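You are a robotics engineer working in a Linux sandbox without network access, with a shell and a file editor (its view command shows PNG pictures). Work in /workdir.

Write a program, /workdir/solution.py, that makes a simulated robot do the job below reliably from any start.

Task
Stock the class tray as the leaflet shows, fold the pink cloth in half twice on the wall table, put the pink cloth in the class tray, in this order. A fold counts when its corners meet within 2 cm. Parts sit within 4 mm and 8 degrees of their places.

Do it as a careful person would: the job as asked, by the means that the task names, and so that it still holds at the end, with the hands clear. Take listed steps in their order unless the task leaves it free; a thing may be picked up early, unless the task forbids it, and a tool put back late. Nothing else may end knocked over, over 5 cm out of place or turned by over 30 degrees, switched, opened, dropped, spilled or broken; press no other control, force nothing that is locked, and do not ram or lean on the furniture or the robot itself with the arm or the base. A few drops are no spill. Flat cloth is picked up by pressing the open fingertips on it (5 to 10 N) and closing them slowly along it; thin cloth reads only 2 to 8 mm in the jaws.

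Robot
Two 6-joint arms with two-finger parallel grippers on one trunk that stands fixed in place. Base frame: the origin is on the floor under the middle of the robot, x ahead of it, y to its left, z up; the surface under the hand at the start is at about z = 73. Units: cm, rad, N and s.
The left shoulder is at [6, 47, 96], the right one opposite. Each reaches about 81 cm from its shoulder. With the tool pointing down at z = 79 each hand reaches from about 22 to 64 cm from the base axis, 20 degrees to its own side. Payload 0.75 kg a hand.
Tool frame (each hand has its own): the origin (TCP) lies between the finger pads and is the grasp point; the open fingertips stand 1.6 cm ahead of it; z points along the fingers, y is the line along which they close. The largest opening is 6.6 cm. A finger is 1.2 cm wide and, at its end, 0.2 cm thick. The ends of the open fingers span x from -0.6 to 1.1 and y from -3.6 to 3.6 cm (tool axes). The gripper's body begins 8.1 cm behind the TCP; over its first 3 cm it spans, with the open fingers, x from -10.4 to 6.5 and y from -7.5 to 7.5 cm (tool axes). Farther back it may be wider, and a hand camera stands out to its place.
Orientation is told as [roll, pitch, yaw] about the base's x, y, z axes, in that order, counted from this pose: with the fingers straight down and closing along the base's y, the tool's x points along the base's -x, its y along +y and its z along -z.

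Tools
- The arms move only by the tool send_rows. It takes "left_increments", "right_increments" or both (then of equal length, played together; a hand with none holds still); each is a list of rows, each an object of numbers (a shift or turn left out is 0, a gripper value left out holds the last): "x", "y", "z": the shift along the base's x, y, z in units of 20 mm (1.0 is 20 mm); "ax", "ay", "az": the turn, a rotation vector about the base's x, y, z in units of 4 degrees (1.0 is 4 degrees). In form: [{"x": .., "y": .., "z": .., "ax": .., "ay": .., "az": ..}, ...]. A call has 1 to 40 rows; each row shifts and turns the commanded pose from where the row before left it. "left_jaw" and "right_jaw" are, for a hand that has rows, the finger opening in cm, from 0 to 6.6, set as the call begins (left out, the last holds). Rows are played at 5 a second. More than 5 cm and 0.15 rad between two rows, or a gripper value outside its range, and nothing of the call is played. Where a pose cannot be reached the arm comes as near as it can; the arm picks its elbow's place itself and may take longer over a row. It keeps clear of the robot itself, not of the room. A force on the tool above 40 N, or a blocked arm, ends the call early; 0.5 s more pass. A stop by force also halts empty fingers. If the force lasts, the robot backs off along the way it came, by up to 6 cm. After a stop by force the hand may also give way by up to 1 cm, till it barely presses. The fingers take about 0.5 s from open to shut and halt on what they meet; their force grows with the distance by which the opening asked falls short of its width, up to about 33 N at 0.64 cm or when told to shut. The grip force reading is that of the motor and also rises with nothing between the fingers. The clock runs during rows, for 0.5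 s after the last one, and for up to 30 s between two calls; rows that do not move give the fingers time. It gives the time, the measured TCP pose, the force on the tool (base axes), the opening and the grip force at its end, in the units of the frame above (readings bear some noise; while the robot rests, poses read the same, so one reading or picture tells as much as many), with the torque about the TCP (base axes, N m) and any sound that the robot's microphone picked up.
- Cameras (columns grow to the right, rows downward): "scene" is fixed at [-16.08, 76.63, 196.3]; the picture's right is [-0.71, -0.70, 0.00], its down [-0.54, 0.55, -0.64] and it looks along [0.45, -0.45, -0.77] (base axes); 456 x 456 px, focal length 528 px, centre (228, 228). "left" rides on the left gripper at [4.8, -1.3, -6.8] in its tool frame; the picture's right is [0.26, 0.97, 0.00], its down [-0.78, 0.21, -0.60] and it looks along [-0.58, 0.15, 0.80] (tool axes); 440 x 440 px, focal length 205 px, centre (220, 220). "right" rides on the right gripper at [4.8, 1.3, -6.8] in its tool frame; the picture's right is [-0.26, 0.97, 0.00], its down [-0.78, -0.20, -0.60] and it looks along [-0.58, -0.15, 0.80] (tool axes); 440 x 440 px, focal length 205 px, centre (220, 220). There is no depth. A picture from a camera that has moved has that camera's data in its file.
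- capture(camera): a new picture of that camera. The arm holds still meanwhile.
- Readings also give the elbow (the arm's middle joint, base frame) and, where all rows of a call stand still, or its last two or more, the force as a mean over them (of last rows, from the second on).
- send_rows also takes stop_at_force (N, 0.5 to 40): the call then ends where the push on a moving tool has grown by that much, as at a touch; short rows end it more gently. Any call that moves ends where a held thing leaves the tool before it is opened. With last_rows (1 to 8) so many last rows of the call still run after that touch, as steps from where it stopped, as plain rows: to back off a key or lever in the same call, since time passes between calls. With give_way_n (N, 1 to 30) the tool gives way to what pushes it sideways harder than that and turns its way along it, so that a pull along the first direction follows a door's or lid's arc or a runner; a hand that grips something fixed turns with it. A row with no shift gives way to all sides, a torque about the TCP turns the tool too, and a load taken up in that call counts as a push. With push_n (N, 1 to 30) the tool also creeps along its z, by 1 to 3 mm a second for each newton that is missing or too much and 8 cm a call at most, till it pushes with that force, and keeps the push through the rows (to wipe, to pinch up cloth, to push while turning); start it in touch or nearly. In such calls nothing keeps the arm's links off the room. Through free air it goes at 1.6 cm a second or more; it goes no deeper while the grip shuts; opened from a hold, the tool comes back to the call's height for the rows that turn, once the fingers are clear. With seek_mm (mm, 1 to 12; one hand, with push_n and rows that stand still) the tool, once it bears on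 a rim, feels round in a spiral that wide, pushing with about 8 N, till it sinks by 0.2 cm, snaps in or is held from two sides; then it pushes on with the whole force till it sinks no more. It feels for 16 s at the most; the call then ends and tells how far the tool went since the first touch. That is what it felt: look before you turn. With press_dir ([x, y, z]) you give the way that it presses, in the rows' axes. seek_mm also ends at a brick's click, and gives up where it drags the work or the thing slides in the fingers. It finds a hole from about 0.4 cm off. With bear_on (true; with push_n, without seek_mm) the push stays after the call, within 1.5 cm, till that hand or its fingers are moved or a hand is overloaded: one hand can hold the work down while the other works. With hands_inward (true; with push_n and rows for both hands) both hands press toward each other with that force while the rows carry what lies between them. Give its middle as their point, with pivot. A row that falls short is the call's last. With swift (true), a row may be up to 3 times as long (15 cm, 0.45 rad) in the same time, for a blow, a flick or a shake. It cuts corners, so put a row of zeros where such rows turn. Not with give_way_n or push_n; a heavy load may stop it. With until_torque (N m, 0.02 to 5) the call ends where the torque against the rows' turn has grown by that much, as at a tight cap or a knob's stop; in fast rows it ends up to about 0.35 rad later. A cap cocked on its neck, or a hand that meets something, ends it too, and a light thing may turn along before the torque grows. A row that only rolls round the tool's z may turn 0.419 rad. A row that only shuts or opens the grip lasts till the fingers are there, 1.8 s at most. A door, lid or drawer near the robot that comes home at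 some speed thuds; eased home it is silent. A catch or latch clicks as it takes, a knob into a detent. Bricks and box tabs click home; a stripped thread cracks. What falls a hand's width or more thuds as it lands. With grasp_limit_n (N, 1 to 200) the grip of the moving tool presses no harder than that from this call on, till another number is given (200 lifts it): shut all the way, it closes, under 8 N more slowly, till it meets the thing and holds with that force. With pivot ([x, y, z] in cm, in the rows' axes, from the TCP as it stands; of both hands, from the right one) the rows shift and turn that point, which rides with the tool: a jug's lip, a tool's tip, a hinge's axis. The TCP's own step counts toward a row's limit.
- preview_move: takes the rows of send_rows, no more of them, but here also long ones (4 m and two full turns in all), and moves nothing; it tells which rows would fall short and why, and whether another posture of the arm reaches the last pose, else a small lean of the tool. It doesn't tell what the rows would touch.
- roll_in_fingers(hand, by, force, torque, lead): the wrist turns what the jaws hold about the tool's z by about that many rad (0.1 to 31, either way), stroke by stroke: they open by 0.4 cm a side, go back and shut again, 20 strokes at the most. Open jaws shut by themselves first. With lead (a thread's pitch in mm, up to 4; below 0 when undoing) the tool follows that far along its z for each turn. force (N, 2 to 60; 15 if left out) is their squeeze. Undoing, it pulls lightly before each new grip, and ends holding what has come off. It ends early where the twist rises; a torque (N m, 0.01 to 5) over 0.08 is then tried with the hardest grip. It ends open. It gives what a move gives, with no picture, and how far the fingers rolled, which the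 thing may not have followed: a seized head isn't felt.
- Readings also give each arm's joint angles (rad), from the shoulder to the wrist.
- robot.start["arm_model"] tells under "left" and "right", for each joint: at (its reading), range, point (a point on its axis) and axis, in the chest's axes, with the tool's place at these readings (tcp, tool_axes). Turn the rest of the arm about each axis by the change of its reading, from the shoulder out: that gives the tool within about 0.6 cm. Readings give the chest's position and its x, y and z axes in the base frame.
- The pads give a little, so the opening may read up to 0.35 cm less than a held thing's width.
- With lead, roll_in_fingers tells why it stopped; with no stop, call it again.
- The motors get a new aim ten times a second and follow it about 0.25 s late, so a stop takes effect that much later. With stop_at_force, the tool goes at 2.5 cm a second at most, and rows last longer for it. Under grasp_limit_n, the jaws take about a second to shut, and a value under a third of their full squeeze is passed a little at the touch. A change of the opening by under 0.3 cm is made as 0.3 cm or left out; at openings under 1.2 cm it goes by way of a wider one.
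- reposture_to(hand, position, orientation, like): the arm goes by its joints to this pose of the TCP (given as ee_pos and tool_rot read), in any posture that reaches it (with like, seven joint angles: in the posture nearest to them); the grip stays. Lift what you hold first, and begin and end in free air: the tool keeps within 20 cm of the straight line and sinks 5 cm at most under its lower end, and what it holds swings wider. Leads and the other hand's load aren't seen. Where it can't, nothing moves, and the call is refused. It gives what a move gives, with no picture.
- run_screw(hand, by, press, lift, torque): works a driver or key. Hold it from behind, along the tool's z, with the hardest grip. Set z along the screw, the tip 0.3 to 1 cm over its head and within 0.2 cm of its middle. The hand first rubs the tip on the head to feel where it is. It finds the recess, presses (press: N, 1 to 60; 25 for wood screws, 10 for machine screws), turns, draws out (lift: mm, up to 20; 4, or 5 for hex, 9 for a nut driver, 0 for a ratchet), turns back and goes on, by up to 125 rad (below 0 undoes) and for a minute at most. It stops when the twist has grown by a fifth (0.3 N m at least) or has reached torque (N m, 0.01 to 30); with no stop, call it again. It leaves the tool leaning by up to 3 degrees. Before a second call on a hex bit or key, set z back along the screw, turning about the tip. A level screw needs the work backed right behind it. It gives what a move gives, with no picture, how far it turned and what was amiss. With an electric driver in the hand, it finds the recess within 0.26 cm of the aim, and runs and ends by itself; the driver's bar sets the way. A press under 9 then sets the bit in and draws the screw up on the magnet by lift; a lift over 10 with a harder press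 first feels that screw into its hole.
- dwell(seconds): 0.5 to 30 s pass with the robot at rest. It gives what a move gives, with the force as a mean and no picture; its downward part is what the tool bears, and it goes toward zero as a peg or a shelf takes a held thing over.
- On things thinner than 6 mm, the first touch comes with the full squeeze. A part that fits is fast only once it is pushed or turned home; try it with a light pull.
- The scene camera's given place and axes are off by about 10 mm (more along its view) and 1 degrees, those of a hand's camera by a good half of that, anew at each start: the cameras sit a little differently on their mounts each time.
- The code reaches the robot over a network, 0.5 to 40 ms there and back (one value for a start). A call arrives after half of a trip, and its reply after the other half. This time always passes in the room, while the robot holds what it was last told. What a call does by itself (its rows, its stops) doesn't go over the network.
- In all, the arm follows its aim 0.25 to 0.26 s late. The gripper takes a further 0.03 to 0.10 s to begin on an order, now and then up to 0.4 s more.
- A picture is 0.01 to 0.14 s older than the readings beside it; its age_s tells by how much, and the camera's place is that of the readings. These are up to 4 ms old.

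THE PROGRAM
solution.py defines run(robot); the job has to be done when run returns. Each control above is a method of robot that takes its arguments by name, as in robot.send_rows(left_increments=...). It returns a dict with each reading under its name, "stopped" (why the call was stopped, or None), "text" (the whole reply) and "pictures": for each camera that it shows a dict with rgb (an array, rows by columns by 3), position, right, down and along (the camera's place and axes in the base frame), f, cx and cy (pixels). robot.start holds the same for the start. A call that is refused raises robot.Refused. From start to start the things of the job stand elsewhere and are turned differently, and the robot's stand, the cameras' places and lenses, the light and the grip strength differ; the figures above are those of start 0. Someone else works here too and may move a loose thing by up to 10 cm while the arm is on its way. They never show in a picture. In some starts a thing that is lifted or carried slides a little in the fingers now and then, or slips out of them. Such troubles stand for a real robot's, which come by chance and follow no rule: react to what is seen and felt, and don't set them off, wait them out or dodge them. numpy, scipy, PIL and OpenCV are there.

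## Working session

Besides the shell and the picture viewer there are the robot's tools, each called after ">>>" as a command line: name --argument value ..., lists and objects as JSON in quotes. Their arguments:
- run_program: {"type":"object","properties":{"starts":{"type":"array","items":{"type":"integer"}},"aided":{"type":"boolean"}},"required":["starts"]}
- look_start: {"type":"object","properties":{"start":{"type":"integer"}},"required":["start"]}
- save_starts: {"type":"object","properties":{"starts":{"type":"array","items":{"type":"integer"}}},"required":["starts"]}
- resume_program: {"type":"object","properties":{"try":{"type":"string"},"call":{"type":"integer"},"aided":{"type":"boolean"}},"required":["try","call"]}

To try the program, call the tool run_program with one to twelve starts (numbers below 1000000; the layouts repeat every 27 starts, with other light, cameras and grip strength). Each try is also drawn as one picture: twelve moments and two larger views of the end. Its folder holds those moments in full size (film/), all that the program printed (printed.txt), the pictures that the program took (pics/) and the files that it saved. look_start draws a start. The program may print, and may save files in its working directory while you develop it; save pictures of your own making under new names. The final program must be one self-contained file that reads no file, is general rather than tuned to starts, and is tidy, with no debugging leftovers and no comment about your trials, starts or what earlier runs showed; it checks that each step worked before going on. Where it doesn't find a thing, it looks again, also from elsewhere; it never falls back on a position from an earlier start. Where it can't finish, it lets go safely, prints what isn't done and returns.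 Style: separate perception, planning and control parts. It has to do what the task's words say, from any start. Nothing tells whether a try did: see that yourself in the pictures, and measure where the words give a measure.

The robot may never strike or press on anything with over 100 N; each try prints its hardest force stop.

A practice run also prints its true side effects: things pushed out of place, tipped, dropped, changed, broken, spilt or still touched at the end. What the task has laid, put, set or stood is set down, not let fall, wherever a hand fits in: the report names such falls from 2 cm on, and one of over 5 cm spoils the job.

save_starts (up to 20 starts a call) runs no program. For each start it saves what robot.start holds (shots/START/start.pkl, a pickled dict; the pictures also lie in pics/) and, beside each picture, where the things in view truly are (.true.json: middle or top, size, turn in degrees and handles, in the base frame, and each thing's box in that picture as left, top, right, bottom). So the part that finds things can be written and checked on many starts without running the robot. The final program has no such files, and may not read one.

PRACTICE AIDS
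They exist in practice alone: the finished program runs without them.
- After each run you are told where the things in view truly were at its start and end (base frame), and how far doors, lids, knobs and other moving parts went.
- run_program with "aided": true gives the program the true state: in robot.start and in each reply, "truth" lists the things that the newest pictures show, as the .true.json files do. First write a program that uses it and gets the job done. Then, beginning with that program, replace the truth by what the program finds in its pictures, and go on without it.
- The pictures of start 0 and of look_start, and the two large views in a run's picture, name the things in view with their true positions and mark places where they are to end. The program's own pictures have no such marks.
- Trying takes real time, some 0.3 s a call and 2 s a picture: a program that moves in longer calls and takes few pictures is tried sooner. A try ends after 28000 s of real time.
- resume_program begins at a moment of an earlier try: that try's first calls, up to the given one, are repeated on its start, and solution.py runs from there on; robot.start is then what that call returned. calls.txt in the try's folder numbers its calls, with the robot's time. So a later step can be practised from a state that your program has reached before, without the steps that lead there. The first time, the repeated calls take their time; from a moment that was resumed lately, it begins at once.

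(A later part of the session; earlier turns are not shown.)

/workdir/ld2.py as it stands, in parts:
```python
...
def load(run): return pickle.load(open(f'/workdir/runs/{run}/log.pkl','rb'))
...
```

>>> run_program --starts '[0,1,2,3,4,5,6,7,8,9,10,11]' --aided true

```text
start 0: the program ran to its end; ended at 35 s after 38 calls; force stops 0; side effects: none; picture: runs/045_start0/film.png
truly, at the start (base frame, cm): class tray middle [53.4, -29.7, 76.4], turned -93.0 degrees; ribbon spool middle [43.7, 37.9, 74.5], turned 152.0 degrees; ribbon spool middle [48.1, 51.1, 74.2], turned -62.0 degrees; ribbon spool middle [45.3, 25.8, 73.9], turned 90.0 degrees; ribbon spool middle [36.4, 48.5, 74.4], turned -161.0 degrees; ribbon spool middle [73.2, 49.2, 73.9], turned -35.0 degrees; stamen tube middle [35.3, 34.2, 76.4], turned -33.0 degrees; stamen tube middle [38.0, 26.5, 73.9], turned 175.0 degrees; stamen tube middle [51.9, 33.8, 77.0], turned -110.0 degrees; stamen tube middle [72.5, 34.0, 76.4], turned -66.0 degrees; tint pot middle [57.7, 36.3, 75.7], turned -70.0 degrees; tint pot middle [59.5, 43.9, 75.7], turned 123.0 degrees; pink cloth middle [49.1, 2.8, 73.1], its own corners [[35.4, 19.5, 73.1], [35.0, -13.7, 73.1], [62.6, -13.5, 73.1], [63.2, 18.7, 73.1]], 98% lying open; wall table top [56.0, 5.0, 73.0], turned -90.0 degrees; class tray top [47.6, -29.4, 73.5], turned -93.0 degrees
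truly, at the end (base frame, cm): class tray middle [53.4, -29.7, 76.4], turned -93.0 degrees; ribbon spool middle [48.1, 51.1, 74.2], turned -62.0 degrees; ribbon spool middle [36.4, 48.5, 74.4], turned -161.0 degrees; ribbon spool middle [73.2, 49.2, 73.9], turned -35.0 degrees; stamen tube middle [38.0, 26.5, 73.9], turned 175.0 degrees; stamen tube middle [72.5, 34.0, 76.4], turned -66.0 degrees; tint pot middle [57.7, 36.3, 75.7], turned -70.0 degrees; tint pot middle [59.5, 43.9, 75.7], turned 123.0 degrees; pink cloth middle [49.1, 2.8, 73.1], its own corners [[35.4, 19.5, 73.1], [35.0, -13.7, 73.1], [62.6, -13.5, 73.1], [63.2, 18.7, 73.1]], 98% lying open; wall table top [56.0, 5.0, 73.0], turned -90.0 degrees; class tray top [47.6, -29.4, 73.5], turned -93.0 degrees; parts board middle [52.2, 39.5, 74.1], turned -90.0 degrees

start 1: the program ran to its end; ended at 35 s after 38 calls; force stops 0; side effects: none; picture: runs/045_start1/film.png
truly, at the start (base frame, cm): class tray middle [58.3, -30.8, 76.4], turned -88.0 degrees; ribbon spool middle [35.8, 43.5, 74.3], turned 88.0 degrees; ribbon spool middle [53.8, 51.9, 73.9], turned 106.0 degrees; ribbon spool middle [40.4, 51.0, 74.2], turned -170.0 degrees; ribbon spool middle [48.6, 32.9, 74.5], turned -166.0 degrees; ribbon spool middle [40.9, 26.0, 73.9], turned -171.0 degrees; stamen tube middle [75.9, 39.3, 76.4], turned 57.0 degrees; stamen tube middle [56.9, 26.5, 73.9], turned 169.0 degrees; stamen tube middle [60.5, 52.0, 76.4], turned 2.0 degrees; stamen tube middle [47.2, 26.2, 76.4], turned -57.0 degrees; tint pot middle [74.5, 48.4, 75.1], turned 117.0 degrees; tint pot middle [53.3, 39.5, 75.7], turned 139.0 degrees; pink cloth middle [51.6, 3.7, 73.1], its own corners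 [[36.9, 19.6, 73.1], [38.5, -13.7, 73.1], [66.3, -11.8, 73.4], [64.8, 20.3, 73.1]], 100% lying open; wall table top [56.0, 5.0, 73.0], turned -90.0 degrees; class tray top [52.6, -31.0, 73.5], turned -88.0 degrees; parts board middle [52.2, 39.5, 74.1], turned -90.0 degrees
truly, at the end (base frame, cm): class tray middle [58.3, -30.8, 76.4], turned -88.0 degrees; ribbon spool middle [35.8, 43.5, 74.3], turned 88.0 degrees; ribbon spool middle [53.8, 51.9, 73.9], turned 106.0 degrees; ribbon spool middle [40.4, 51.0, 74.2], turned -170.0 degrees; ribbon spool middle [48.6, 32.9, 74.5], turned -166.0 degrees; ribbon spool middle [40.9, 26.0, 73.9], turned -171.0 degrees; stamen tube middle [75.9, 39.3, 76.4], turned 57.0 degrees; stamen tube middle [56.9, 26.5, 73.9], turned 169.0 degrees; stamen tube middle [60.5, 52.0, 76.4], turned 2.0 degrees; stamen tube middle [47.2, 26.2, 76.4], turned -57.0 degrees; tint pot middle [74.5, 48.4, 75.1], turned 117.0 degrees; tint pot middle [53.3, 39.5, 75.7], turned 139.0 degrees; pink cloth middle [51.6, 3.7, 73.1], its own corners [[36.9, 19.6, 73.1], [38.5, -13.7, 73.1], [66.3, -11.8, 73.4], [64.8, 20.3, 73.1]], 100% lying open; wall table top [56.0, 5.0, 73.0], turned -90.0 degrees; class tray top [52.6, -31.0, 73.5], turned -88.0 degrees; parts board middle [52.2, 39.5, 74.1], turned -90.0 degrees

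start 2: the program ran to its end; ended at 36 s after 38 calls; force stops 0; side effects: none; picture: runs/045_start2/film.png
truly, at the start (base frame, cm): class tray middle [57.0, -24.6, 76.4], turned -87.0 degrees; ribbon spool middle [52.1, 56.9, 73.9], turned 166.0 degrees; ribbon spool middle [74.0, 44.2, 73.9], turned -91.0 degrees; ribbon spool middle [38.1, 32.3, 73.9], turned -172.0 degrees; ribbon spool middle [50.8, 49.8, 74.5], turned 129.0 degrees; ribbon spool middle [72.7, 52.5, 73.9], turned -101.0 degrees; stamen tube middle [74.0, 36.9, 76.4], turned 88.0 degrees; stamen tube middle [34.1, 54.3, 76.4], turned -94.0 degrees; stamen tube middle [52.4, 30.9, 76.4], turned -92.0 degrees; stamen tube middle [66.8, 39.8, 77.0], turned 174.0 degrees; tint pot middle [63.2, 31.4, 75.1], turned 22.0 degrees; tint pot middle [40.2, 46.0, 75.7], turned -87.0 degrees; pink cloth middle [48.8, 8.4, 73.1], its own corners [[35.8, 25.7, 73.1], [33.9, -7.5, 73.1], [61.6, -8.4, 73.1], [63.6, 23.6, 73.1]], 100% lying open; wall table top [56.0, 10.0, 73.0], turned -90.0 degrees; class tray top [51.2, -24.9, 73.5], turned -87.0 degrees
truly, at the end (base frame, cm): class tray middle [57.0, -24.6, 76.4], turned -87.0 degrees; ribbon spool middle [52.1, 56.9, 73.9], turned 166.0 degrees; ribbon spool middle [74.0, 44.2, 73.9], turned -91.0 degrees; ribbon spool middle [50.8, 49.8, 74.5], turned 129.0 degrees; ribbon spool middle [72.7, 52.5, 73.9], turned -101.0 degrees; stamen tube middle [34.1, 54.3, 76.4], turned -94.0 degrees; stamen tube middle [66.8, 39.8, 77.0], turned 174.0 degrees; tint pot middle [63.2, 31.4, 75.1], turned 22.0 degrees; tint pot middle [40.2, 46.0, 75.7], turned -87.0 degrees; pink cloth middle [48.8, 8.4, 73.1], its own corners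 [[35.8, 25.7, 73.1], [33.9, -7.5, 73.1], [61.6, -8.4, 73.1], [63.6, 23.6, 73.1]], 100% lying open; wall table top [56.0, 10.0, 73.0], turned -90.0 degrees; class tray top [51.2, -24.9, 73.5], turned -87.0 degrees; parts board middle [52.2, 44.5, 74.1], turned -90.0 degrees

start 3: the program ran to its end; ended at 36 s after 38 calls; force stops 0; side effects: none; picture: runs/045_start3/film.png
truly, at the start (base frame, cm): class tray middle [51.9, -31.5, 76.4], turned -90.0 degrees; ribbon spool middle [51.1, 30.3, 74.5], turned -39.0 degrees; ribbon spool middle [44.3, 42.1, 74.5], turned 59.0 degrees; ribbon spool middle [42.8, 28.4, 74.3], turned -56.0 degrees; ribbon spool middle [66.1, 29.9, 73.9], turned 19.0 degrees; ribbon spool middle [69.2, 39.4, 73.9], turned 43.0 degrees; stamen tube middle [31.8, 31.0, 77.0], turned -46.0 degrees; stamen tube middle [36.4, 29.8, 77.0], turned 139.0 degrees; stamen tube middle [48.9, 51.8, 76.4], turned -14.0 degrees; stamen tube middle [69.7, 50.4, 76.4], turned -81.0 degrees; tint pot middle [33.9, 52.8, 75.1], turned 10.0 degrees; tint pot middle [42.3, 52.1, 75.1], turned -87.0 degrees; pink cloth middle [45.5, 3.9, 73.1], its own corners [[30.0, 19.0, 73.1], [33.2, -14.1, 73.1], [60.7, -10.8, 73.1], [57.8, 21.2, 73.1]], 99% lying open; wall table top [51.1, 5.0, 73.0], turned -90.0 degrees; class tray top [46.1, -31.5, 73.5], turned -90.0 degrees; parts board middle [46.7, 38.9, 74.1], turned -90.0 degrees
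truly, at the end (base frame, cm): class tray middle [51.9, -31.5, 76.4], turned -90.0 degrees; ribbon spool middle [51.1, 30.3, 74.5], turned -39.0 degrees; ribbon spool middle [44.3, 42.1, 74.5], turned 59.0 degrees; ribbon spool middle [42.8, 28.4, 74.3], turned -56.0 degrees; ribbon spool middle [66.1, 29.9, 73.9], turned 19.0 degrees; ribbon spool middle [69.2, 39.4, 73.9], turned 43.0 degrees; stamen tube middle [31.8, 31.0, 77.0], turned -46.0 degrees; stamen tube middle [36.4, 29.8, 77.0], turned 139.0 degrees; stamen tube middle [48.9, 51.8, 76.4], turned -14.0 degrees; stamen tube middle [69.7, 50.4, 76.4], turned -81.0 degrees; tint pot middle [33.9, 52.8, 75.1], turned 10.0 degrees; tint pot middle [42.3, 52.1, 75.1], turned -87.0 degrees; pink cloth middle [45.5, 3.9, 73.1], its own corners [[30.0, 19.0, 73.1], [33.2, -14.1, 73.1], [60.7, -10.8, 73.1], [57.8, 21.2, 73.1]], 99% lying open; wall table top [51.1, 5.0, 73.0], turned -90.0 degrees; class tray top [46.1, -31.5, 73.5], turned -90.0 degrees; parts board middle [46.7, 38.9, 74.1], turned -90.0 degrees

start 4: the program ran to its end; ended at 35 s after 38 calls; force stops 0; side effects: none; picture: runs/045_start4/film.png
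truly, at the start (base frame, cm): class tray middle [55.1, -29.8, 76.4], turned -89.0 degrees; ribbon spool middle [72.6, 33.5, 73.9], turned -86.0 degrees; ribbon spool middle [46.5, 51.0, 74.2], turned -174.0 degrees; ribbon spool middle [37.5, 48.3, 74.5], turned 25.0 degrees; ribbon spool middle [55.9, 44.5, 74.5], turned 57.0 degrees; ribbon spool middle [55.8, 30.5, 74.5], turned 140.0 degrees; stamen tube middle [56.1, 36.4, 77.0], turned -92.0 degrees; stamen tube middle [64.4, 52.2, 76.4], turned 81.0 degrees; stamen tube middle [33.4, 34.4, 76.4], turned 56.0 degrees; stamen tube middle [57.7, 52.2, 76.4], turned 152.0 degrees; tint pot middle [73.7, 43.4, 75.1], turned -152.0 degrees; tint pot middle [72.5, 52.7, 75.1], turned -40.0 degrees; pink cloth middle [48.2, 8.0, 73.1], its own corners [[34.5, 24.7, 73.1], [34.1, -8.5, 73.1], [61.8, -8.3, 73.1], [62.3, 23.9, 73.1]], 98% lying open; wall table top [56.0, 5.0, 73.0], turned -90.0 degrees; class tray top [49.4, -29.9, 73.5], turned -89.0 degrees
truly, at the end (base frame, cm): class tray middle [55.1, -29.8, 76.4], turned -89.0 degrees; ribbon spool middle [72.6, 33.5, 73.9], turned -86.0 degrees; ribbon spool middle [46.5, 51.0, 74.2], turned -174.0 degrees; ribbon spool middle [37.5, 48.3, 74.5], turned 25.0 degrees; ribbon spool middle [55.9, 44.5, 74.5], turned 57.0 degrees; ribbon spool middle [55.8, 30.5, 74.5], turned 140.0 degrees; stamen tube middle [56.1, 36.4, 77.0], turned -92.0 degrees; stamen tube middle [64.4, 52.2, 76.4], turned 81.0 degrees; stamen tube middle [57.7, 52.2, 76.4], turned 152.0 degrees; tint pot middle [73.7, 43.4, 75.1], turned -152.0 degrees; tint pot middle [72.5, 52.7, 75.1], turned -40.0 degrees; pink cloth middle [48.2, 8.0, 73.1], its own corners [[34.5, 24.7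, 73.1], [34.1, -8.5, 73.1], [61.8, -8.3, 73.1], [62.3, 23.9, 73.1]], 98% lying open; wall table top [56.0, 5.0, 73.0], turned -90.0 degrees; class tray top [49.4, -29.9, 73.5], turned -89.0 degrees; parts board middle [52.2, 39.5, 74.1], turned -90.0 degrees

start 5: the program ran to its end; ended at 35 s after 38 calls; force stops 0; side effects: none; picture: runs/045_start5/film.png
truly, at the start (base frame, cm): class tray middle [58.0, -25.3, 76.4], turned -87.0 degrees; ribbon spool middle [48.1, 50.5, 74.5], turned 157.0 degrees; ribbon spool middle [74.6, 40.5, 73.9], turned -40.0 degrees; ribbon spool middle [45.7, 31.8, 73.9], turned 47.0 degrees; ribbon spool middle [59.6, 52.3, 74.5], turned -175.0 degrees; ribbon spool middle [69.0, 53.4, 74.3], turned 155.0 degrees; stamen tube middle [54.6, 30.7, 76.4], turned 79.0 degrees; stamen tube middle [53.0, 41.4, 77.0], turned -12.0 degrees; stamen tube middle [42.0, 58.5, 73.8], turned 0.0 degrees; stamen tube middle [54.5, 48.4, 77.0], turned 117.0 degrees; tint pot middle [57.1, 42.2, 75.7], turned -116.0 degrees; tint pot middle [47.6, 57.7, 75.1], turned 47.0 degrees; pink cloth middle [46.7, 11.4, 73.1], its own corners [[32.8, 27.9, 73.1], [32.8, -5.3, 73.1], [60.4, -4.7, 73.1], [60.6, 27.4, 73.1]], 98% lying open; class tray top [52.3, -25.6, 73.5], turned -87.0 degrees; parts board middle [52.2, 44.5, 74.1], turned -90.0 degrees; leaflet middle [73.5, 11.5, 87.7], turned -90.0 degrees
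truly, at the end (base frame, cm): class tray middle [58.0, -25.3, 76.4], turned -87.0 degrees; ribbon spool middle [48.1, 50.5, 74.5], turned 157.0 degrees; ribbon spool middle [74.6, 40.5, 73.9], turned -40.0 degrees; ribbon spool middle [45.7, 31.8, 73.9], turned 47.0 degrees; ribbon spool middle [59.6, 52.3, 74.5], turned -175.0 degrees; ribbon spool middle [69.0, 53.4, 74.3], turned 155.0 degrees; stamen tube middle [54.6, 30.7, 76.4], turned 79.0 degrees; stamen tube middle [53.0, 41.4, 77.0], turned -12.0 degrees; stamen tube middle [42.0, 58.5, 73.8], turned 0.0 degrees; stamen tube middle [54.5, 48.4, 77.0], turned 117.0 degrees; tint pot middle [57.1, 42.2, 75.7], turned -116.0 degrees; tint pot middle [47.6, 57.7, 75.1], turned 47.0 degrees; pink cloth middle [46.7, 11.4, 73.1], its own corners [[32.8, 27.9, 73.1], [32.8, -5.3, 73.1], [60.4, -4.7, 73.1], [60.6, 27.4, 73.1]], 98% lying open; wall table top [56.1, 10.0, 73.0], turned -90.0 degrees; class tray top [52.3, -25.6, 73.5], turned -87.0 degrees; parts board middle [52.2, 44.5, 74.1], turned -90.0 degrees

start 6: the program ran to its end; ended at 35 s after 38 calls; force stops 0; side effects: none; picture: runs/045_start6/film.png
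truly, at the start (base frame, cm): class tray middle [54.1, -35.1, 76.4], turned 96.0 degrees; ribbon spool middle [31.1, 22.8, 74.2], turned 25.0 degrees; ribbon spool middle [40.9, 46.0, 74.2], turned -35.0 degrees; ribbon spool middle [30.4, 37.5, 74.3], turned -5.0 degrees; ribbon spool middle [69.5, 35.1, 73.9], turned -56.0 degrees; ribbon spool middle [54.4, 47.5, 73.9], turned -151.0 degrees; stamen tube middle [44.8, 29.5, 77.0], turned 24.0 degrees; stamen tube middle [66.1, 31.8, 73.8], turned 87.0 degrees; stamen tube middle [53.5, 26.3, 77.0], turned -6.0 degrees; stamen tube middle [44.4, 35.8, 77.0], turned -97.0 degrees; tint pot middle [32.3, 30.1, 75.7], turned -103.0 degrees; tint pot middle [68.1, 42.4, 75.1], turned -100.0 degrees; pink cloth middle [45.7, 1.5, 73.1], its own corners [[31.8, 18.0, 73.1], [31.7, -15.2, 73.1], [59.4, -14.6, 73.1], [59.6, 17.5, 73.1]], 98% lying open; wall table top [51.0, 0.0, 73.0], turned -90.0 degrees; class tray top [59.8, -34.5, 73.5], turned 96.0 degrees; parts board middle [47.2, 34.5, 74.1], turned -90.0 degrees
truly, at the end (base frame, cm): class tray middle [54.1, -35.1, 76.4], turned 96.0 degrees; ribbon spool middle [31.1, 22.8, 74.2], turned 25.0 degrees; ribbon spool middle [40.9, 46.0, 74.2], turned -35.0 degrees; ribbon spool middle [30.4, 37.5, 74.3], turned -5.0 degrees; ribbon spool middle [69.5, 35.1, 73.9], turned -56.0 degrees; ribbon spool middle [54.4, 47.5, 73.9], turned -151.0 degrees; stamen tube middle [44.8, 29.5, 77.0], turned 24.0 degrees; stamen tube middle [66.1, 31.8, 73.8], turned 87.0 degrees; stamen tube middle [53.5, 26.3, 77.0], turned -6.0 degrees; stamen tube middle [44.4, 35.8, 77.0], turned -97.0 degrees; tint pot middle [32.3, 30.1, 75.7], turned -103.0 degrees; tint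 pot middle [68.1, 42.4, 75.1], turned -100.0 degrees; pink cloth middle [45.7, 1.5, 73.1], its own corners [[31.8, 18.0, 73.1], [31.7, -15.2, 73.1], [59.4, -14.6, 73.1], [59.6, 17.5, 73.1]], 98% lying open; class tray top [59.8, -34.5, 73.5], turned 96.0 degrees; parts board middle [47.2, 34.5, 74.1], turned -90.0 degrees; leaflet middle [68.1, 1.4, 87.7], turned -88.0 degrees

start 7: the program ran to its end; ended at 34 s after 38 calls; force stops 0; side effects: none; picture: runs/045_start7/film.png
truly, at the start (base frame, cm): class tray middle [54.5, -26.7, 76.4], turned -91.0 degrees; ribbon spool middle [42.5, 40.8, 74.5], turned -166.0 degrees; ribbon spool middle [68.8, 44.5, 73.9], turned -164.0 degrees; ribbon spool middle [32.8, 49.5, 74.5], turned 48.0 degrees; ribbon spool middle [31.1, 57.0, 73.9], turned -33.0 degrees; ribbon spool middle [52.8, 47.0, 74.5], turned -5.0 degrees; stamen tube middle [53.0, 30.0, 76.4], turned -48.0 degrees; stamen tube middle [38.2, 56.5, 76.4], turned -63.0 degrees; stamen tube middle [51.9, 41.3, 77.0], turned -133.0 degrees; stamen tube middle [69.1, 54.1, 76.4], turned -60.0 degrees; tint pot middle [43.9, 56.0, 75.1], turned -10.0 degrees; tint pot middle [46.6, 31.4, 74.3], turned 5.0 degrees; pink cloth middle [42.4, 10.4, 73.1], its own corners [[28.1, 26.6, 73.1], [28.8, -6.6, 73.1], [56.5, -5.4, 73.1], [56.0, 26.7, 73.1]], 98% lying open; wall table top [51.1, 10.0, 73.0], turned -90.0 degrees; class tray top [48.8, -26.6, 73.5], turned -91.0 degrees; parts board middle [47.2, 44.5, 74.1], turned -90.0 degrees
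truly, at the end (base frame, cm): class tray middle [54.5, -26.7, 76.4], turned -91.0 degrees; ribbon spool middle [42.5, 40.8, 74.5], turned -166.0 degrees; ribbon spool middle [68.8, 44.5, 73.9], turned -164.0 degrees; ribbon spool middle [32.8, 49.5, 74.5], turned 48.0 degrees; ribbon spool middle [31.1, 57.0, 73.9], turned -33.0 degrees; ribbon spool middle [52.8, 47.0, 74.5], turned -5.0 degrees; stamen tube middle [38.2, 56.5, 76.4], turned -63.0 degrees; stamen tube middle [51.9, 41.3, 77.0], turned -133.0 degrees; stamen tube middle [69.1, 54.1, 76.4], turned -60.0 degrees; tint pot middle [43.9, 56.0, 75.1], turned -10.0 degrees; tint pot middle [46.6, 31.4, 74.3], turned 5.0 degrees; pink cloth middle [42.4, 10.4, 73.1], its own corners [[28.1, 26.6, 73.1], [28.8, -6.6, 73.1], [56.5, -5.4, 73.1], [56.0, 26.7, 73.1]], 98% lying open; wall table top [51.1, 10.0, 73.0], turned -90.0 degrees; class tray top [48.8, -26.6, 73.5], turned -91.0 degrees; parts board middle [47.2, 44.5, 74.1], turned -90.0 degrees

start 8: the program ran to its end; ended at 36 s after 38 calls; force stops 0; side effects: none; picture: runs/045_start8/film.png
truly, at the start (base frame, cm): class tray middle [51.4, -34.0, 76.4], turned -88.0 degrees; ribbon spool middle [33.2, 46.8, 73.9], turned -4.0 degrees; ribbon spool middle [39.4, 37.7, 74.5], turned -78.0 degrees; ribbon spool middle [50.1, 23.2, 74.2], turned 14.0 degrees; ribbon spool middle [44.3, 49.3, 73.9], turned 100.0 degrees; ribbon spool middle [51.2, 31.5, 74.5], turned 122.0 degrees; stamen tube middle [28.8, 40.1, 76.4], turned 18.0 degrees; stamen tube middle [34.4, 28.7, 77.0], turned -81.0 degrees; stamen tube middle [68.0, 40.3, 76.4], turned -100.0 degrees; stamen tube middle [33.6, 38.5, 77.0], turned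 139.0 degrees; tint pot middle [44.3, 30.5, 75.7], turned 82.0 degrees; tint pot middle [38.6, 27.1, 75.7], turned -45.0 degrees; pink cloth middle [44.7, -2.9, 73.1], its own corners [[29.9, 12.9, 73.1], [31.7, -20.3, 73.1], [59.3, -18.2, 73.1], [57.7, 13.9, 73.1]], 99% lying open; wall table top [51.0, 0.0, 73.0], turned -90.0 degrees; class tray top [45.7, -34.2, 73.5], turned -88.0 degrees; parts board middle [47.2, 34.5, 74.1], turned -90.0 degrees
truly, at the end (base frame, cm): class tray middle [51.4, -34.0, 76.4], turned -88.0 degrees; ribbon spool middle [33.2, 46.8, 73.9], turned -4.0 degrees; ribbon spool middle [39.4, 37.7, 74.5], turned -78.0 degrees; ribbon spool middle [50.1, 23.2, 74.2], turned 14.0 degrees; ribbon spool middle [44.3, 49.3, 73.9], turned 100.0 degrees; ribbon spool middle [51.2, 31.5, 74.5], turned 122.0 degrees; stamen tube middle [28.8, 40.1, 76.4], turned 18.0 degrees; stamen tube middle [34.4, 28.7, 77.0], turned -81.0 degrees; stamen tube middle [68.0, 40.3, 76.4], turned -100.0 degrees; stamen tube middle [33.6, 38.5, 77.0], turned 139.0 degrees; tint pot middle [44.3, 30.5, 75.7], turned 82.0 degrees; tint pot middle [38.6, 27.1, 75.7], turned -45.0 degrees; pink cloth middle [44.7, -2.9, 73.1], its own corners [[29.9, 12.9, 73.1], [31.7, -20.3, 73.1], [59.3, -18.2, 73.1], [57.7, 13.9, 73.1]], 99% lying open; class tray top [45.7, -34.2, 73.5], turned -88.0 degrees; parts board middle [47.2, 34.5, 74.1], turned -90.0 degrees; leaflet middle [67.0, 1.2, 87.7], turned -91.0 degrees

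start 9: the program ran to its end; ended at 35 s after 38 calls; force stops 0; side effects: none; picture: runs/045_start9/film.png
truly, at the start (base frame, cm): class tray middle [55.5, -29.2, 76.4], turned -89.0 degrees; ribbon spool middle [43.2, 26.3, 73.9], turned 86.0 degrees; ribbon spool middle [48.1, 45.2, 74.5], turned -62.0 degrees; ribbon spool middle [38.8, 32.4, 74.5], turned 3.0 degrees; ribbon spool middle [58.2, 37.9, 74.5], turned -66.0 degrees; ribbon spool middle [57.0, 47.8, 74.5], turned -164.0 degrees; stamen tube middle [77.0, 37.8, 76.4], turned -12.0 degrees; stamen tube middle [65.8, 31.2, 77.0], turned 8.0 degrees; stamen tube middle [37.0, 51.1, 76.4], turned 142.0 degrees; stamen tube middle [72.3, 34.2, 76.4], turned 17.0 degrees; tint pot middle [61.3, 30.8, 75.7], turned -177.0 degrees; tint pot middle [70.4, 52.3, 75.1], turned -5.0 degrees; pink cloth middle [46.6, 1.2, 73.1], its own corners [[32.8, 17.8, 73.1], [32.5, -15.4, 73.1], [60.2, -15.0, 73.1], [60.6, 17.1, 73.1]], 99% lying open; wall table top [56.1, 5.0, 73.0], turned -90.0 degrees; class tray top [49.8, -29.3, 73.5], turned -89.0 degrees; parts board middle [52.2, 39.5, 74.1], turned -90.0 degrees
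truly, at the end (base frame, cm): class tray middle [55.5, -29.2, 76.4], turned -89.0 degrees; ribbon spool middle [43.2, 26.3, 73.9], turned 86.0 degrees; ribbon spool middle [48.1, 45.2, 74.5], turned -62.0 degrees; ribbon spool middle [38.8, 32.4, 74.5], turned 3.0 degrees; ribbon spool middle [58.2, 37.9, 74.5], turned -66.0 degrees; ribbon spool middle [57.0, 47.8, 74.5], turned -164.0 degrees; stamen tube middle [77.0, 37.8, 76.4], turned -12.0 degrees; stamen tube middle [65.8, 31.2, 77.0], turned 8.0 degrees; stamen tube middle [37.0, 51.1, 76.4], turned 142.0 degrees; stamen tube middle [72.3, 34.2, 76.4], turned 17.0 degrees; tint pot middle [61.3, 30.8, 75.7], turned -177.0 degrees; tint pot middle [70.4, 52.3, 75.1], turned -5.0 degrees; pink cloth middle [46.6, 1.2, 73.1], its own corners [[32.8, 17.8, 73.1], [32.5, -15.4, 73.1], [60.2, -15.0, 73.1], [60.6, 17.1, 73.1]], 99% lying open; class tray top [49.8, -29.3, 73.5], turned -89.0 degrees; parts board middle [52.2, 39.5, 74.1], turned -90.0 degrees

start 10: the program ran to its end; ended at 36 s after 38 calls; force stops 0; side effects: none; picture: runs/045_start10/film.png
truly, at the start (base frame, cm): class tray middle [57.0, -39.4, 76.4], turned -90.0 degrees; ribbon spool middle [35.7, 25.1, 74.3], turned 1.0 degrees; ribbon spool middle [47.2, 17.1, 73.9], turned -57.0 degrees; ribbon spool middle [34.9, 35.7, 74.2], turned -27.0 degrees; ribbon spool middle [56.9, 21.9, 74.5], turned 44.0 degrees; ribbon spool middle [59.4, 30.6, 74.5], turned 50.0 degrees; stamen tube middle [71.1, 26.8, 73.8], turned 89.0 degrees; stamen tube middle [64.2, 14.1, 76.4], turned -87.0 degrees; stamen tube middle [37.3, 41.8, 76.4], turned 129.0 degrees; stamen tube middle [75.1, 33.4, 76.4], turned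 -65.0 degrees; tint pot middle [41.9, 33.0, 75.7], turned -7.0 degrees; tint pot middle [50.6, 31.7, 75.7], turned -15.0 degrees; pink cloth middle [50.6, -5.6, 73.1], its own corners [[38.4, 12.2, 73.1], [35.0, -20.8, 73.1], [62.6, -23.0, 73.1], [66.1, 8.9, 73.1]], 99% lying open; class tray top [51.3, -39.4, 73.5], turned -90.0 degrees
truly, at the end (base frame, cm): class tray middle [57.0, -39.4, 76.4], turned -90.0 degrees; ribbon spool middle [35.7, 25.1, 74.3], turned 1.0 degrees; ribbon spool middle [47.2, 17.1, 73.9], turned -57.0 degrees; ribbon spool middle [34.9, 35.7, 74.2], turned -27.0 degrees; ribbon spool middle [56.9, 21.9, 74.5], turned 44.0 degrees; ribbon spool middle [59.4, 30.6, 74.5], turned 50.0 degrees; stamen tube middle [71.1, 26.8, 73.8], turned 89.0 degrees; stamen tube middle [64.2, 14.1, 76.4], turned -87.0 degrees; stamen tube middle [37.3, 41.8, 76.4], turned 129.0 degrees; stamen tube middle [75.1, 33.4, 76.4], turned -65.0 degrees; tint pot middle [41.9, 33.0, 75.7], turned -7.0 degrees; tint pot middle [50.6, 31.7, 75.7], turned -15.0 degrees; pink cloth middle [50.6, -5.6, 73.1], its own corners [[38.4, 12.2, 73.1], [35.0, -20.8, 73.1], [62.6, -23.0, 73.1], [66.1, 8.9, 73.1]], 99% lying open; wall table top [56.0, -5.0, 73.0], turned -90.0 degrees; class tray top [51.3, -39.4, 73.5], turned -90.0 degrees; parts board middle [52.2, 29.5, 74.1], turned -90.0 degrees

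start 11: the program ran to its end; ended at 36 s after 38 calls; force stops 0; side effects: none; picture: runs/045_start11/film.png
truly, at the start (base frame, cm): class tray middle [49.5, -26.5, 76.4], turned -91.0 degrees; ribbon spool middle [32.8, 58.8, 73.9], turned -67.0 degrees; ribbon spool middle [41.3, 57.9, 73.9], turned 71.0 degrees; ribbon spool middle [29.8, 48.5, 74.2], turned 97.0 degrees; ribbon spool middle [67.4, 44.4, 73.9], turned 114.0 degrees; ribbon spool middle [36.9, 45.5, 74.5], turned -173.0 degrees; stamen tube middle [56.1, 43.2, 77.0], turned -44.0 degrees; stamen tube middle [46.2, 46.2, 77.0], turned 144.0 degrees; stamen tube middle [61.6, 50.9, 77.0], turned -179.0 degrees; stamen tube middle [47.2, 30.2, 76.4], turned 177.0 degrees; tint pot middle [32.6, 31.5, 74.3], turned -171.0 degrees; tint pot middle [56.9, 56.0, 75.1], turned -115.0 degrees; pink cloth middle [44.3, 8.7, 73.1], its own corners [[29.0, 24.0, 73.1], [31.8, -9.1, 73.1], [59.3, -6.2, 73.1], [56.8, 25.8, 73.1]], 99% lying open; wall table top [51.1, 10.0, 73.0], turned -90.0 degrees; class tray top [43.7, -26.5, 73.5], turned -91.0 degrees; leaflet middle [68.4, 9.2, 87.7], turned -89.0 degrees
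truly, at the end (base frame, cm): class tray middle [49.5, -26.5, 76.4], turned -91.0 degrees; ribbon spool middle [32.8, 58.8, 73.9], turned -67.0 degrees; ribbon spool middle [41.3, 57.9, 73.9], turned 71.0 degrees; ribbon spool middle [29.8, 48.5, 74.2], turned 97.0 degrees; ribbon spool middle [67.4, 44.4, 73.9], turned 114.0 degrees; ribbon spool middle [36.9, 45.5, 74.5], turned -173.0 degrees; stamen tube middle [56.1, 43.2, 77.0], turned -44.0 degrees; stamen tube middle [46.2, 46.2, 77.0], turned 144.0 degrees; stamen tube middle [61.6, 50.9, 77.0], turned -179.0 degrees; stamen tube middle [47.2, 30.2, 76.4], turned 177.0 degrees; tint pot middle [32.6, 31.5, 74.3], turned -171.0 degrees; tint pot middle [56.9, 56.0, 75.1], turned -115.0 degrees; pink cloth middle [44.3, 8.7, 73.1], its own corners [[29.0, 24.0, 73.1], [31.8, -9.1, 73.1], [59.3, -6.2, 73.1], [56.8, 25.8, 73.1]], 99% lying open; wall table top [51.1, 10.0, 73.0], turned -90.0 degrees; class tray top [43.7, -26.5, 73.5], turned -91.0 degrees; parts board middle [47.2, 44.5, 74.1], turned -90.0 degrees
```

```bash
cd /workdir; cat runs/045*/out.txt | head; python -c "
import pickle
D=pickle.load(open('runs/045_start7/log.pkl','rb'))
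for t in D[12]['truth']: print({k:v for k,v in t.items() if k not in('box',)})
" | cut -c1-330
```

```text
{'name': 'class tray', 'centre': [54.5, -26.7, 76.4], 'size': [23.0, 35.0, 6.8], 'yaw': -91.0, 'tilt': 0, 'foot_top_z': [73.0, 79.8]}
{'name': 'ribbon spool', 'centre': [42.5, 40.8, 74.5], 'size': [4.6, 4.4, 1.8], 'yaw': -166.0, 'tilt': 0, 'foot_top_z': [73.6, 75.4]}
{'name': 'ribbon spool', 'centre': [68.8, 44.5, 73.9], 'size': [4.6, 4.4, 1.8], 'yaw': -164.0, 'tilt': 0, 'foot_top_z': [73.0, 74.8]}
{'name': 'ribbon spool', 'centre': [32.8, 49.5, 74.5], 'size': [4.6, 4.4, 1.8], 'yaw': 48.0, 'tilt': 0, 'foot_top_z': [73.6, 75.4]}
{'name': 'ribbon spool', 'centre': [31.1, 57.0, 73.9], 'size': [4.6, 4.4, 1.8], 'yaw': -33.0, 'tilt': 0, 'foot_top_z': [73.0, 74.8]}
{'name': 'ribbon spool', 'centre': [52.8, 47.0, 74.5], 'size': [4.6, 4.4, 1.8], 'yaw': -5.0, 'tilt': 0, 'foot_top_z': [73.6, 75.4]}
{'name': 'stamen tube', 'centre': [53.0, 30.0, 76.4], 'size': [1.8, 1.8, 6.8], 'yaw': -48.0, 'tilt': 0, 'foot_top_z': [73.0, 79.8]}
{'name': 'stamen tube', 'centre': [38.2, 56.5, 76.4], 'size': [1.8, 1.8, 6.8], 'yaw': -63.0, 'tilt': 0, 'foot_top_z': [73.0, 79.8]}
{'name': 'stamen tube', 'centre': [51.9, 41.3, 77.0], 'size': [1.8, 1.8, 6.8], 'yaw': -133.0, 'tilt': 0, 'foot_top_z': [73.6, 80.4]}
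{'name': 'stamen tube', 'centre': [69.1, 54.1, 76.4], 'size': [1.8, 1.8, 6.8], 'yaw': -60.0, 'tilt': 0, 'foot_top_z': [73.0, 79.8]}
{'name': 'tint pot', 'centre': [43.9, 56.0, 75.1], 'size': [2.7, 2.7, 4.2], 'yaw': -10.0, 'tilt': 0, 'foot_top_z': [73.0, 77.2]}
{'name': 'tint pot', 'centre': [46.6, 31.4, 74.3], 'size': [2.7, 2.7, 4.2], 'yaw': 5.0, 'tilt': 89, 'foot_top_z': [72.8, 75.9]}
{'name': 'pink cloth', 'centre': [42.4, 10.4, 73.1], 'corners': [[28.8, -6.6, 73.1], [56.5, -5.4, 73.1], [56.0, 26.7, 73.1], [28.1, 26.6, 73.1]], 'top_z': 74.1, 'own_corners': [[28.1, 26.6, 73.1], [28.8, -6.6, 73.1], [56.5, -5.4, 73.1], [56.0, 26.7, 73.1]], 'lies_open': 0.98}
{'name': 'class tray', 'top': [48.8, -26.6, 73.5], 'size': [22.0, 22.5], 'yaw': -91.0}
{'name': 'parts board', 'centre': [47.2, 44.5, 74.1], 'size': [19.0, 31.0, 2.2], 'yaw': -90.0, 'tilt': 0, 'foot_top_z': [73.0, 75.2]}
```

```bash
cd /workdir && ls && wc -l src/*.py exp/*.py | tail -50 && cat src/a_head.py
```

```text
ba.py
base.py
build.py
em.py
em2.py
em3.py
em4.py
exp
fing.py
k0.py
kin.py
lag.py
lag2.py
ld.py
ld2.py
lib.py
mc.py
ml.py
mont.py
mp.py
pics
runs
shots
show.py
solution.py
src
start0
t0.py
t1.py
t2.py
t3.py
trayfit.py
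v
   161 src/a_head.py
   156 src/b_view.py
   127 src/c_cloth.py
   181 src/m_arm.py
    45 exp/cl.py
    42 exp/cl2.py
    26 exp/collect.py
    13 exp/collect2.py
    61 exp/common.py
    35 exp/f1.py
    59 exp/fold1.py
    89 exp/fold2.py
    62 exp/fold3.py
    24 exp/fold4.py
    58 exp/fold5.py
    53 exp/fold6.py
    59 exp/fold7.py
    57 exp/h.py
    35 exp/p10.py
    18 exp/p11.py
    57 exp/p12.py
    28 exp/p13.py
    30 exp/p14.py
    34 exp/p15.py
    11 exp/p16.py
    10 exp/p17.py
    39 exp/p18.py
    40 exp/p19.py
    25 exp/p2.py
    36 exp/p20.py
    36 exp/p20_good.py
    17 exp/p3.py
    48 exp/p4.py
    30 exp/p5.py
    25 exp/p6.py
    47 exp/p7.py
    27 exp/p8.py
    16 exp/p9.py
  1917 total
"""Stock the class tray as the leaflet shows, fold the pink cloth twice and lay it in the tray.

Units are cm and rad in the robot's base frame. The file has five parts: geometry, perception,
planning, control and the job itself.
"""
from collections import namedtuple
from dataclasses import dataclass, field, replace
from math import acos, atan2, ceil, cos, degrees, hypot, pi, radians, sin

import cv2
import numpy as np
from numpy.linalg import norm
from scipy.ndimage import map_coordinates
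from scipy.optimize import least_squares, linear_sum_assignment
from scipy.spatial.transform import Rotation

TABLE_Z = 73.0
UP = np.array([0.0, 0.0, 1.0])


class Trouble(Exception):
    """A step did not work."""


# ======================================================================================
# Geometry
# ======================================================================================

def rot(vector):
    return cv2.Rodrigues(np.asarray(vector, float))[0]


def rot_vector(matrix):
    return Rotation.from_matrix(matrix).as_rotvec()


def rot_y(angle):
    return np.array([[cos(angle), 0, sin(angle)], [0, 1, 0], [-sin(angle), 0, cos(angle)]])


def rot_z(angle):
    return np.array([[cos(angle), -sin(angle), 0], [sin(angle), cos(angle), 0], [0, 0, 1]])


def unit(vectors):
    return vectors / np.maximum(norm(vectors, axis=-1, keepdims=True), 1e-9)


def wrap(angle):
    return (angle + pi) % (2 * pi) - pi


def heading(angle):
    return np.array([cos(angle), sin(angle), 0.0])


def bearing(vector):
    return atan2(vector[1], vector[0])


def angle_between(a, b):
    return acos(np.clip(unit(a) @ unit(b), -1, 1))


class Pose:
    """A place p with axes R (columns). `a @ b` chains poses, `a(points)` maps points."""

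    def __init__(self, p, R=np.eye(3)):
        self.p, self.R = np.array(p, float), np.array(R, float)

    def __matmul__(self, other):
        return Pose(self(other.p), self.R @ other.R)

    def __call__(self, points):
        return np.asarray(points, float) @ self.R.T + self.p

    def local(self, points):
        return (np.asarray(points, float) - self.p) @ self.R

    def inverse(self):
        return Pose(-self.p @ self.R, self.R.T)

    def shifted(self, shift):
        return Pose(self.p + shift, self.R)

    def turned(self, vector, about=None):
        about = self.p if about is None else about
        turn = rot(vector)
        return Pose(about + turn @ (self.p - about), turn @ self.R)

    def toward(self, other, share):
        turn = rot(rot_vector(other.R @ self.R.T) * share)
        return Pose(self.p + (other.p - self.p) * share, turn @ self.R)

    def gap(self, other):
        return norm(other.p - self.p), norm(rot_vector(other.R @ self.R.T))


def tool_axes(azimuth, lean=0.0, roll=0.0):
    """Fingers down, leaning outward by `lean` toward `azimuth` and rolled about themselves."""
    return rot_z(azimuth) @ rot_y(pi - lean) @ rot_z(-roll)


class Kinematics:
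    """One arm: waist, shoulder, elbow and a three-joint wrist."""

    UPPER_ARM, FOREARM, HAND = (5.955, 30.0), 30.0, 19.97
    LOW = np.array([-3.0, -1.78, 0.06, -3.0, -1.8, -3.0])
    HIGH = np.array([3.0, 1.2, 3.07, 3.0, 2.16, 3.0])

    def __init__(self, side):
        self.sign = 1 if side == "right" else -1
        self.shoulder = np.array([6.0, -47.0 * self.sign, 96.0])

    def joints(self, q):
        """The elbow, the wrist and the tool's pose."""
        upper = rot_z(self.sign * q[0]) @ rot_y(q[1])
        lower = upper @ rot_y(q[2])
        hand = lower @ rot_z(self.sign * q[3]) @ rot_y(q[4]) @ rot_z(self.sign * q[5])
        elbow = self.shoulder + upper @ [self.UPPER_ARM[0], 0, self.UPPER_ARM[1]]
        wrist = elbow + lower[:, 2] * self.FOREARM
        return elbow, wrist, Pose(wrist + hand[:, 2] * self.HAND, hand)

    def forward(self, q):
        return self.joints(q)[2]

    def wrist_range(self, pose):
        return norm(pose.p - self.HAND * pose.R[:, 2] - self.shoulder)

    def inverse(self, pose, near=None):
        """The elbow-up joint angles of a pose; beyond reach, those of the stretched arm."""
        w = pose.p - self.HAND * pose.R[:, 2] - self.shoulder
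        upper, bend = hypot(*self.UPPER_ARM), atan2(*self.UPPER_ARM)
        span = np.clip(norm(w), 5.0, upper + self.FOREARM - 1e-3)
        inner = acos((upper ** 2 + span ** 2 - self.FOREARM ** 2) / (2 * upper * span))
        q1 = atan2(hypot(w[0], w[1]), w[2]) - inner - bend
        q2 = acos((span ** 2 - upper ** 2 - self.FOREARM ** 2) / (2 * upper * self.FOREARM)) + bend
        m = (rot_z(bearing(w)) @ rot_y(q1 + q2)).T @ pose.R
        q3, q4, q5 = atan2(m[1, 2], m[0, 2]), acos(np.clip(m[2, 2], -1, 1)), atan2(m[2, 1], -m[2, 0])
        signs = np.array([self.sign, 1, 1, self.sign, 1, self.sign])
        both = signs * wrap(np.array([[bearing(w), q1, q2, q3, q4, q5],
                                      [bearing(w), q1, q2, q3 + pi, -q4, q5 + pi]]))
        if near is None:
            return both[0]
        return both[np.argmin(norm(both - near, axis=1))]

    def reaches(self, pose, spare=1.0):
        q = self.inverse(pose)
        within = (q > self.LOW).all() and (q < self.HIGH).all()
        return within and self.wrist_range(pose) < hypot(*self.UPPER_ARM) + self.FOREARM - spare

    def weight_torques(self, q):
        """Rough torques (N m) of the arm's own weight about the shoulder and the elbow."""
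        elbow, wrist, tool = self.joints(q)
        out = heading(self.sign * q[0])
        masses = ((0.7 * elbow + 0.3 * self.shoulder, 0.8), (0.35 * elbow + 0.65 * wrist, 0.73),
                  (0.55 * wrist + 0.45 * tool.p, 0.72))
        return np.array([sum(0.0981 * m * (p - joint) @ out for p, m in masses[first:])
                         for first, joint in enumerate((self.shoulder, elbow))])
```

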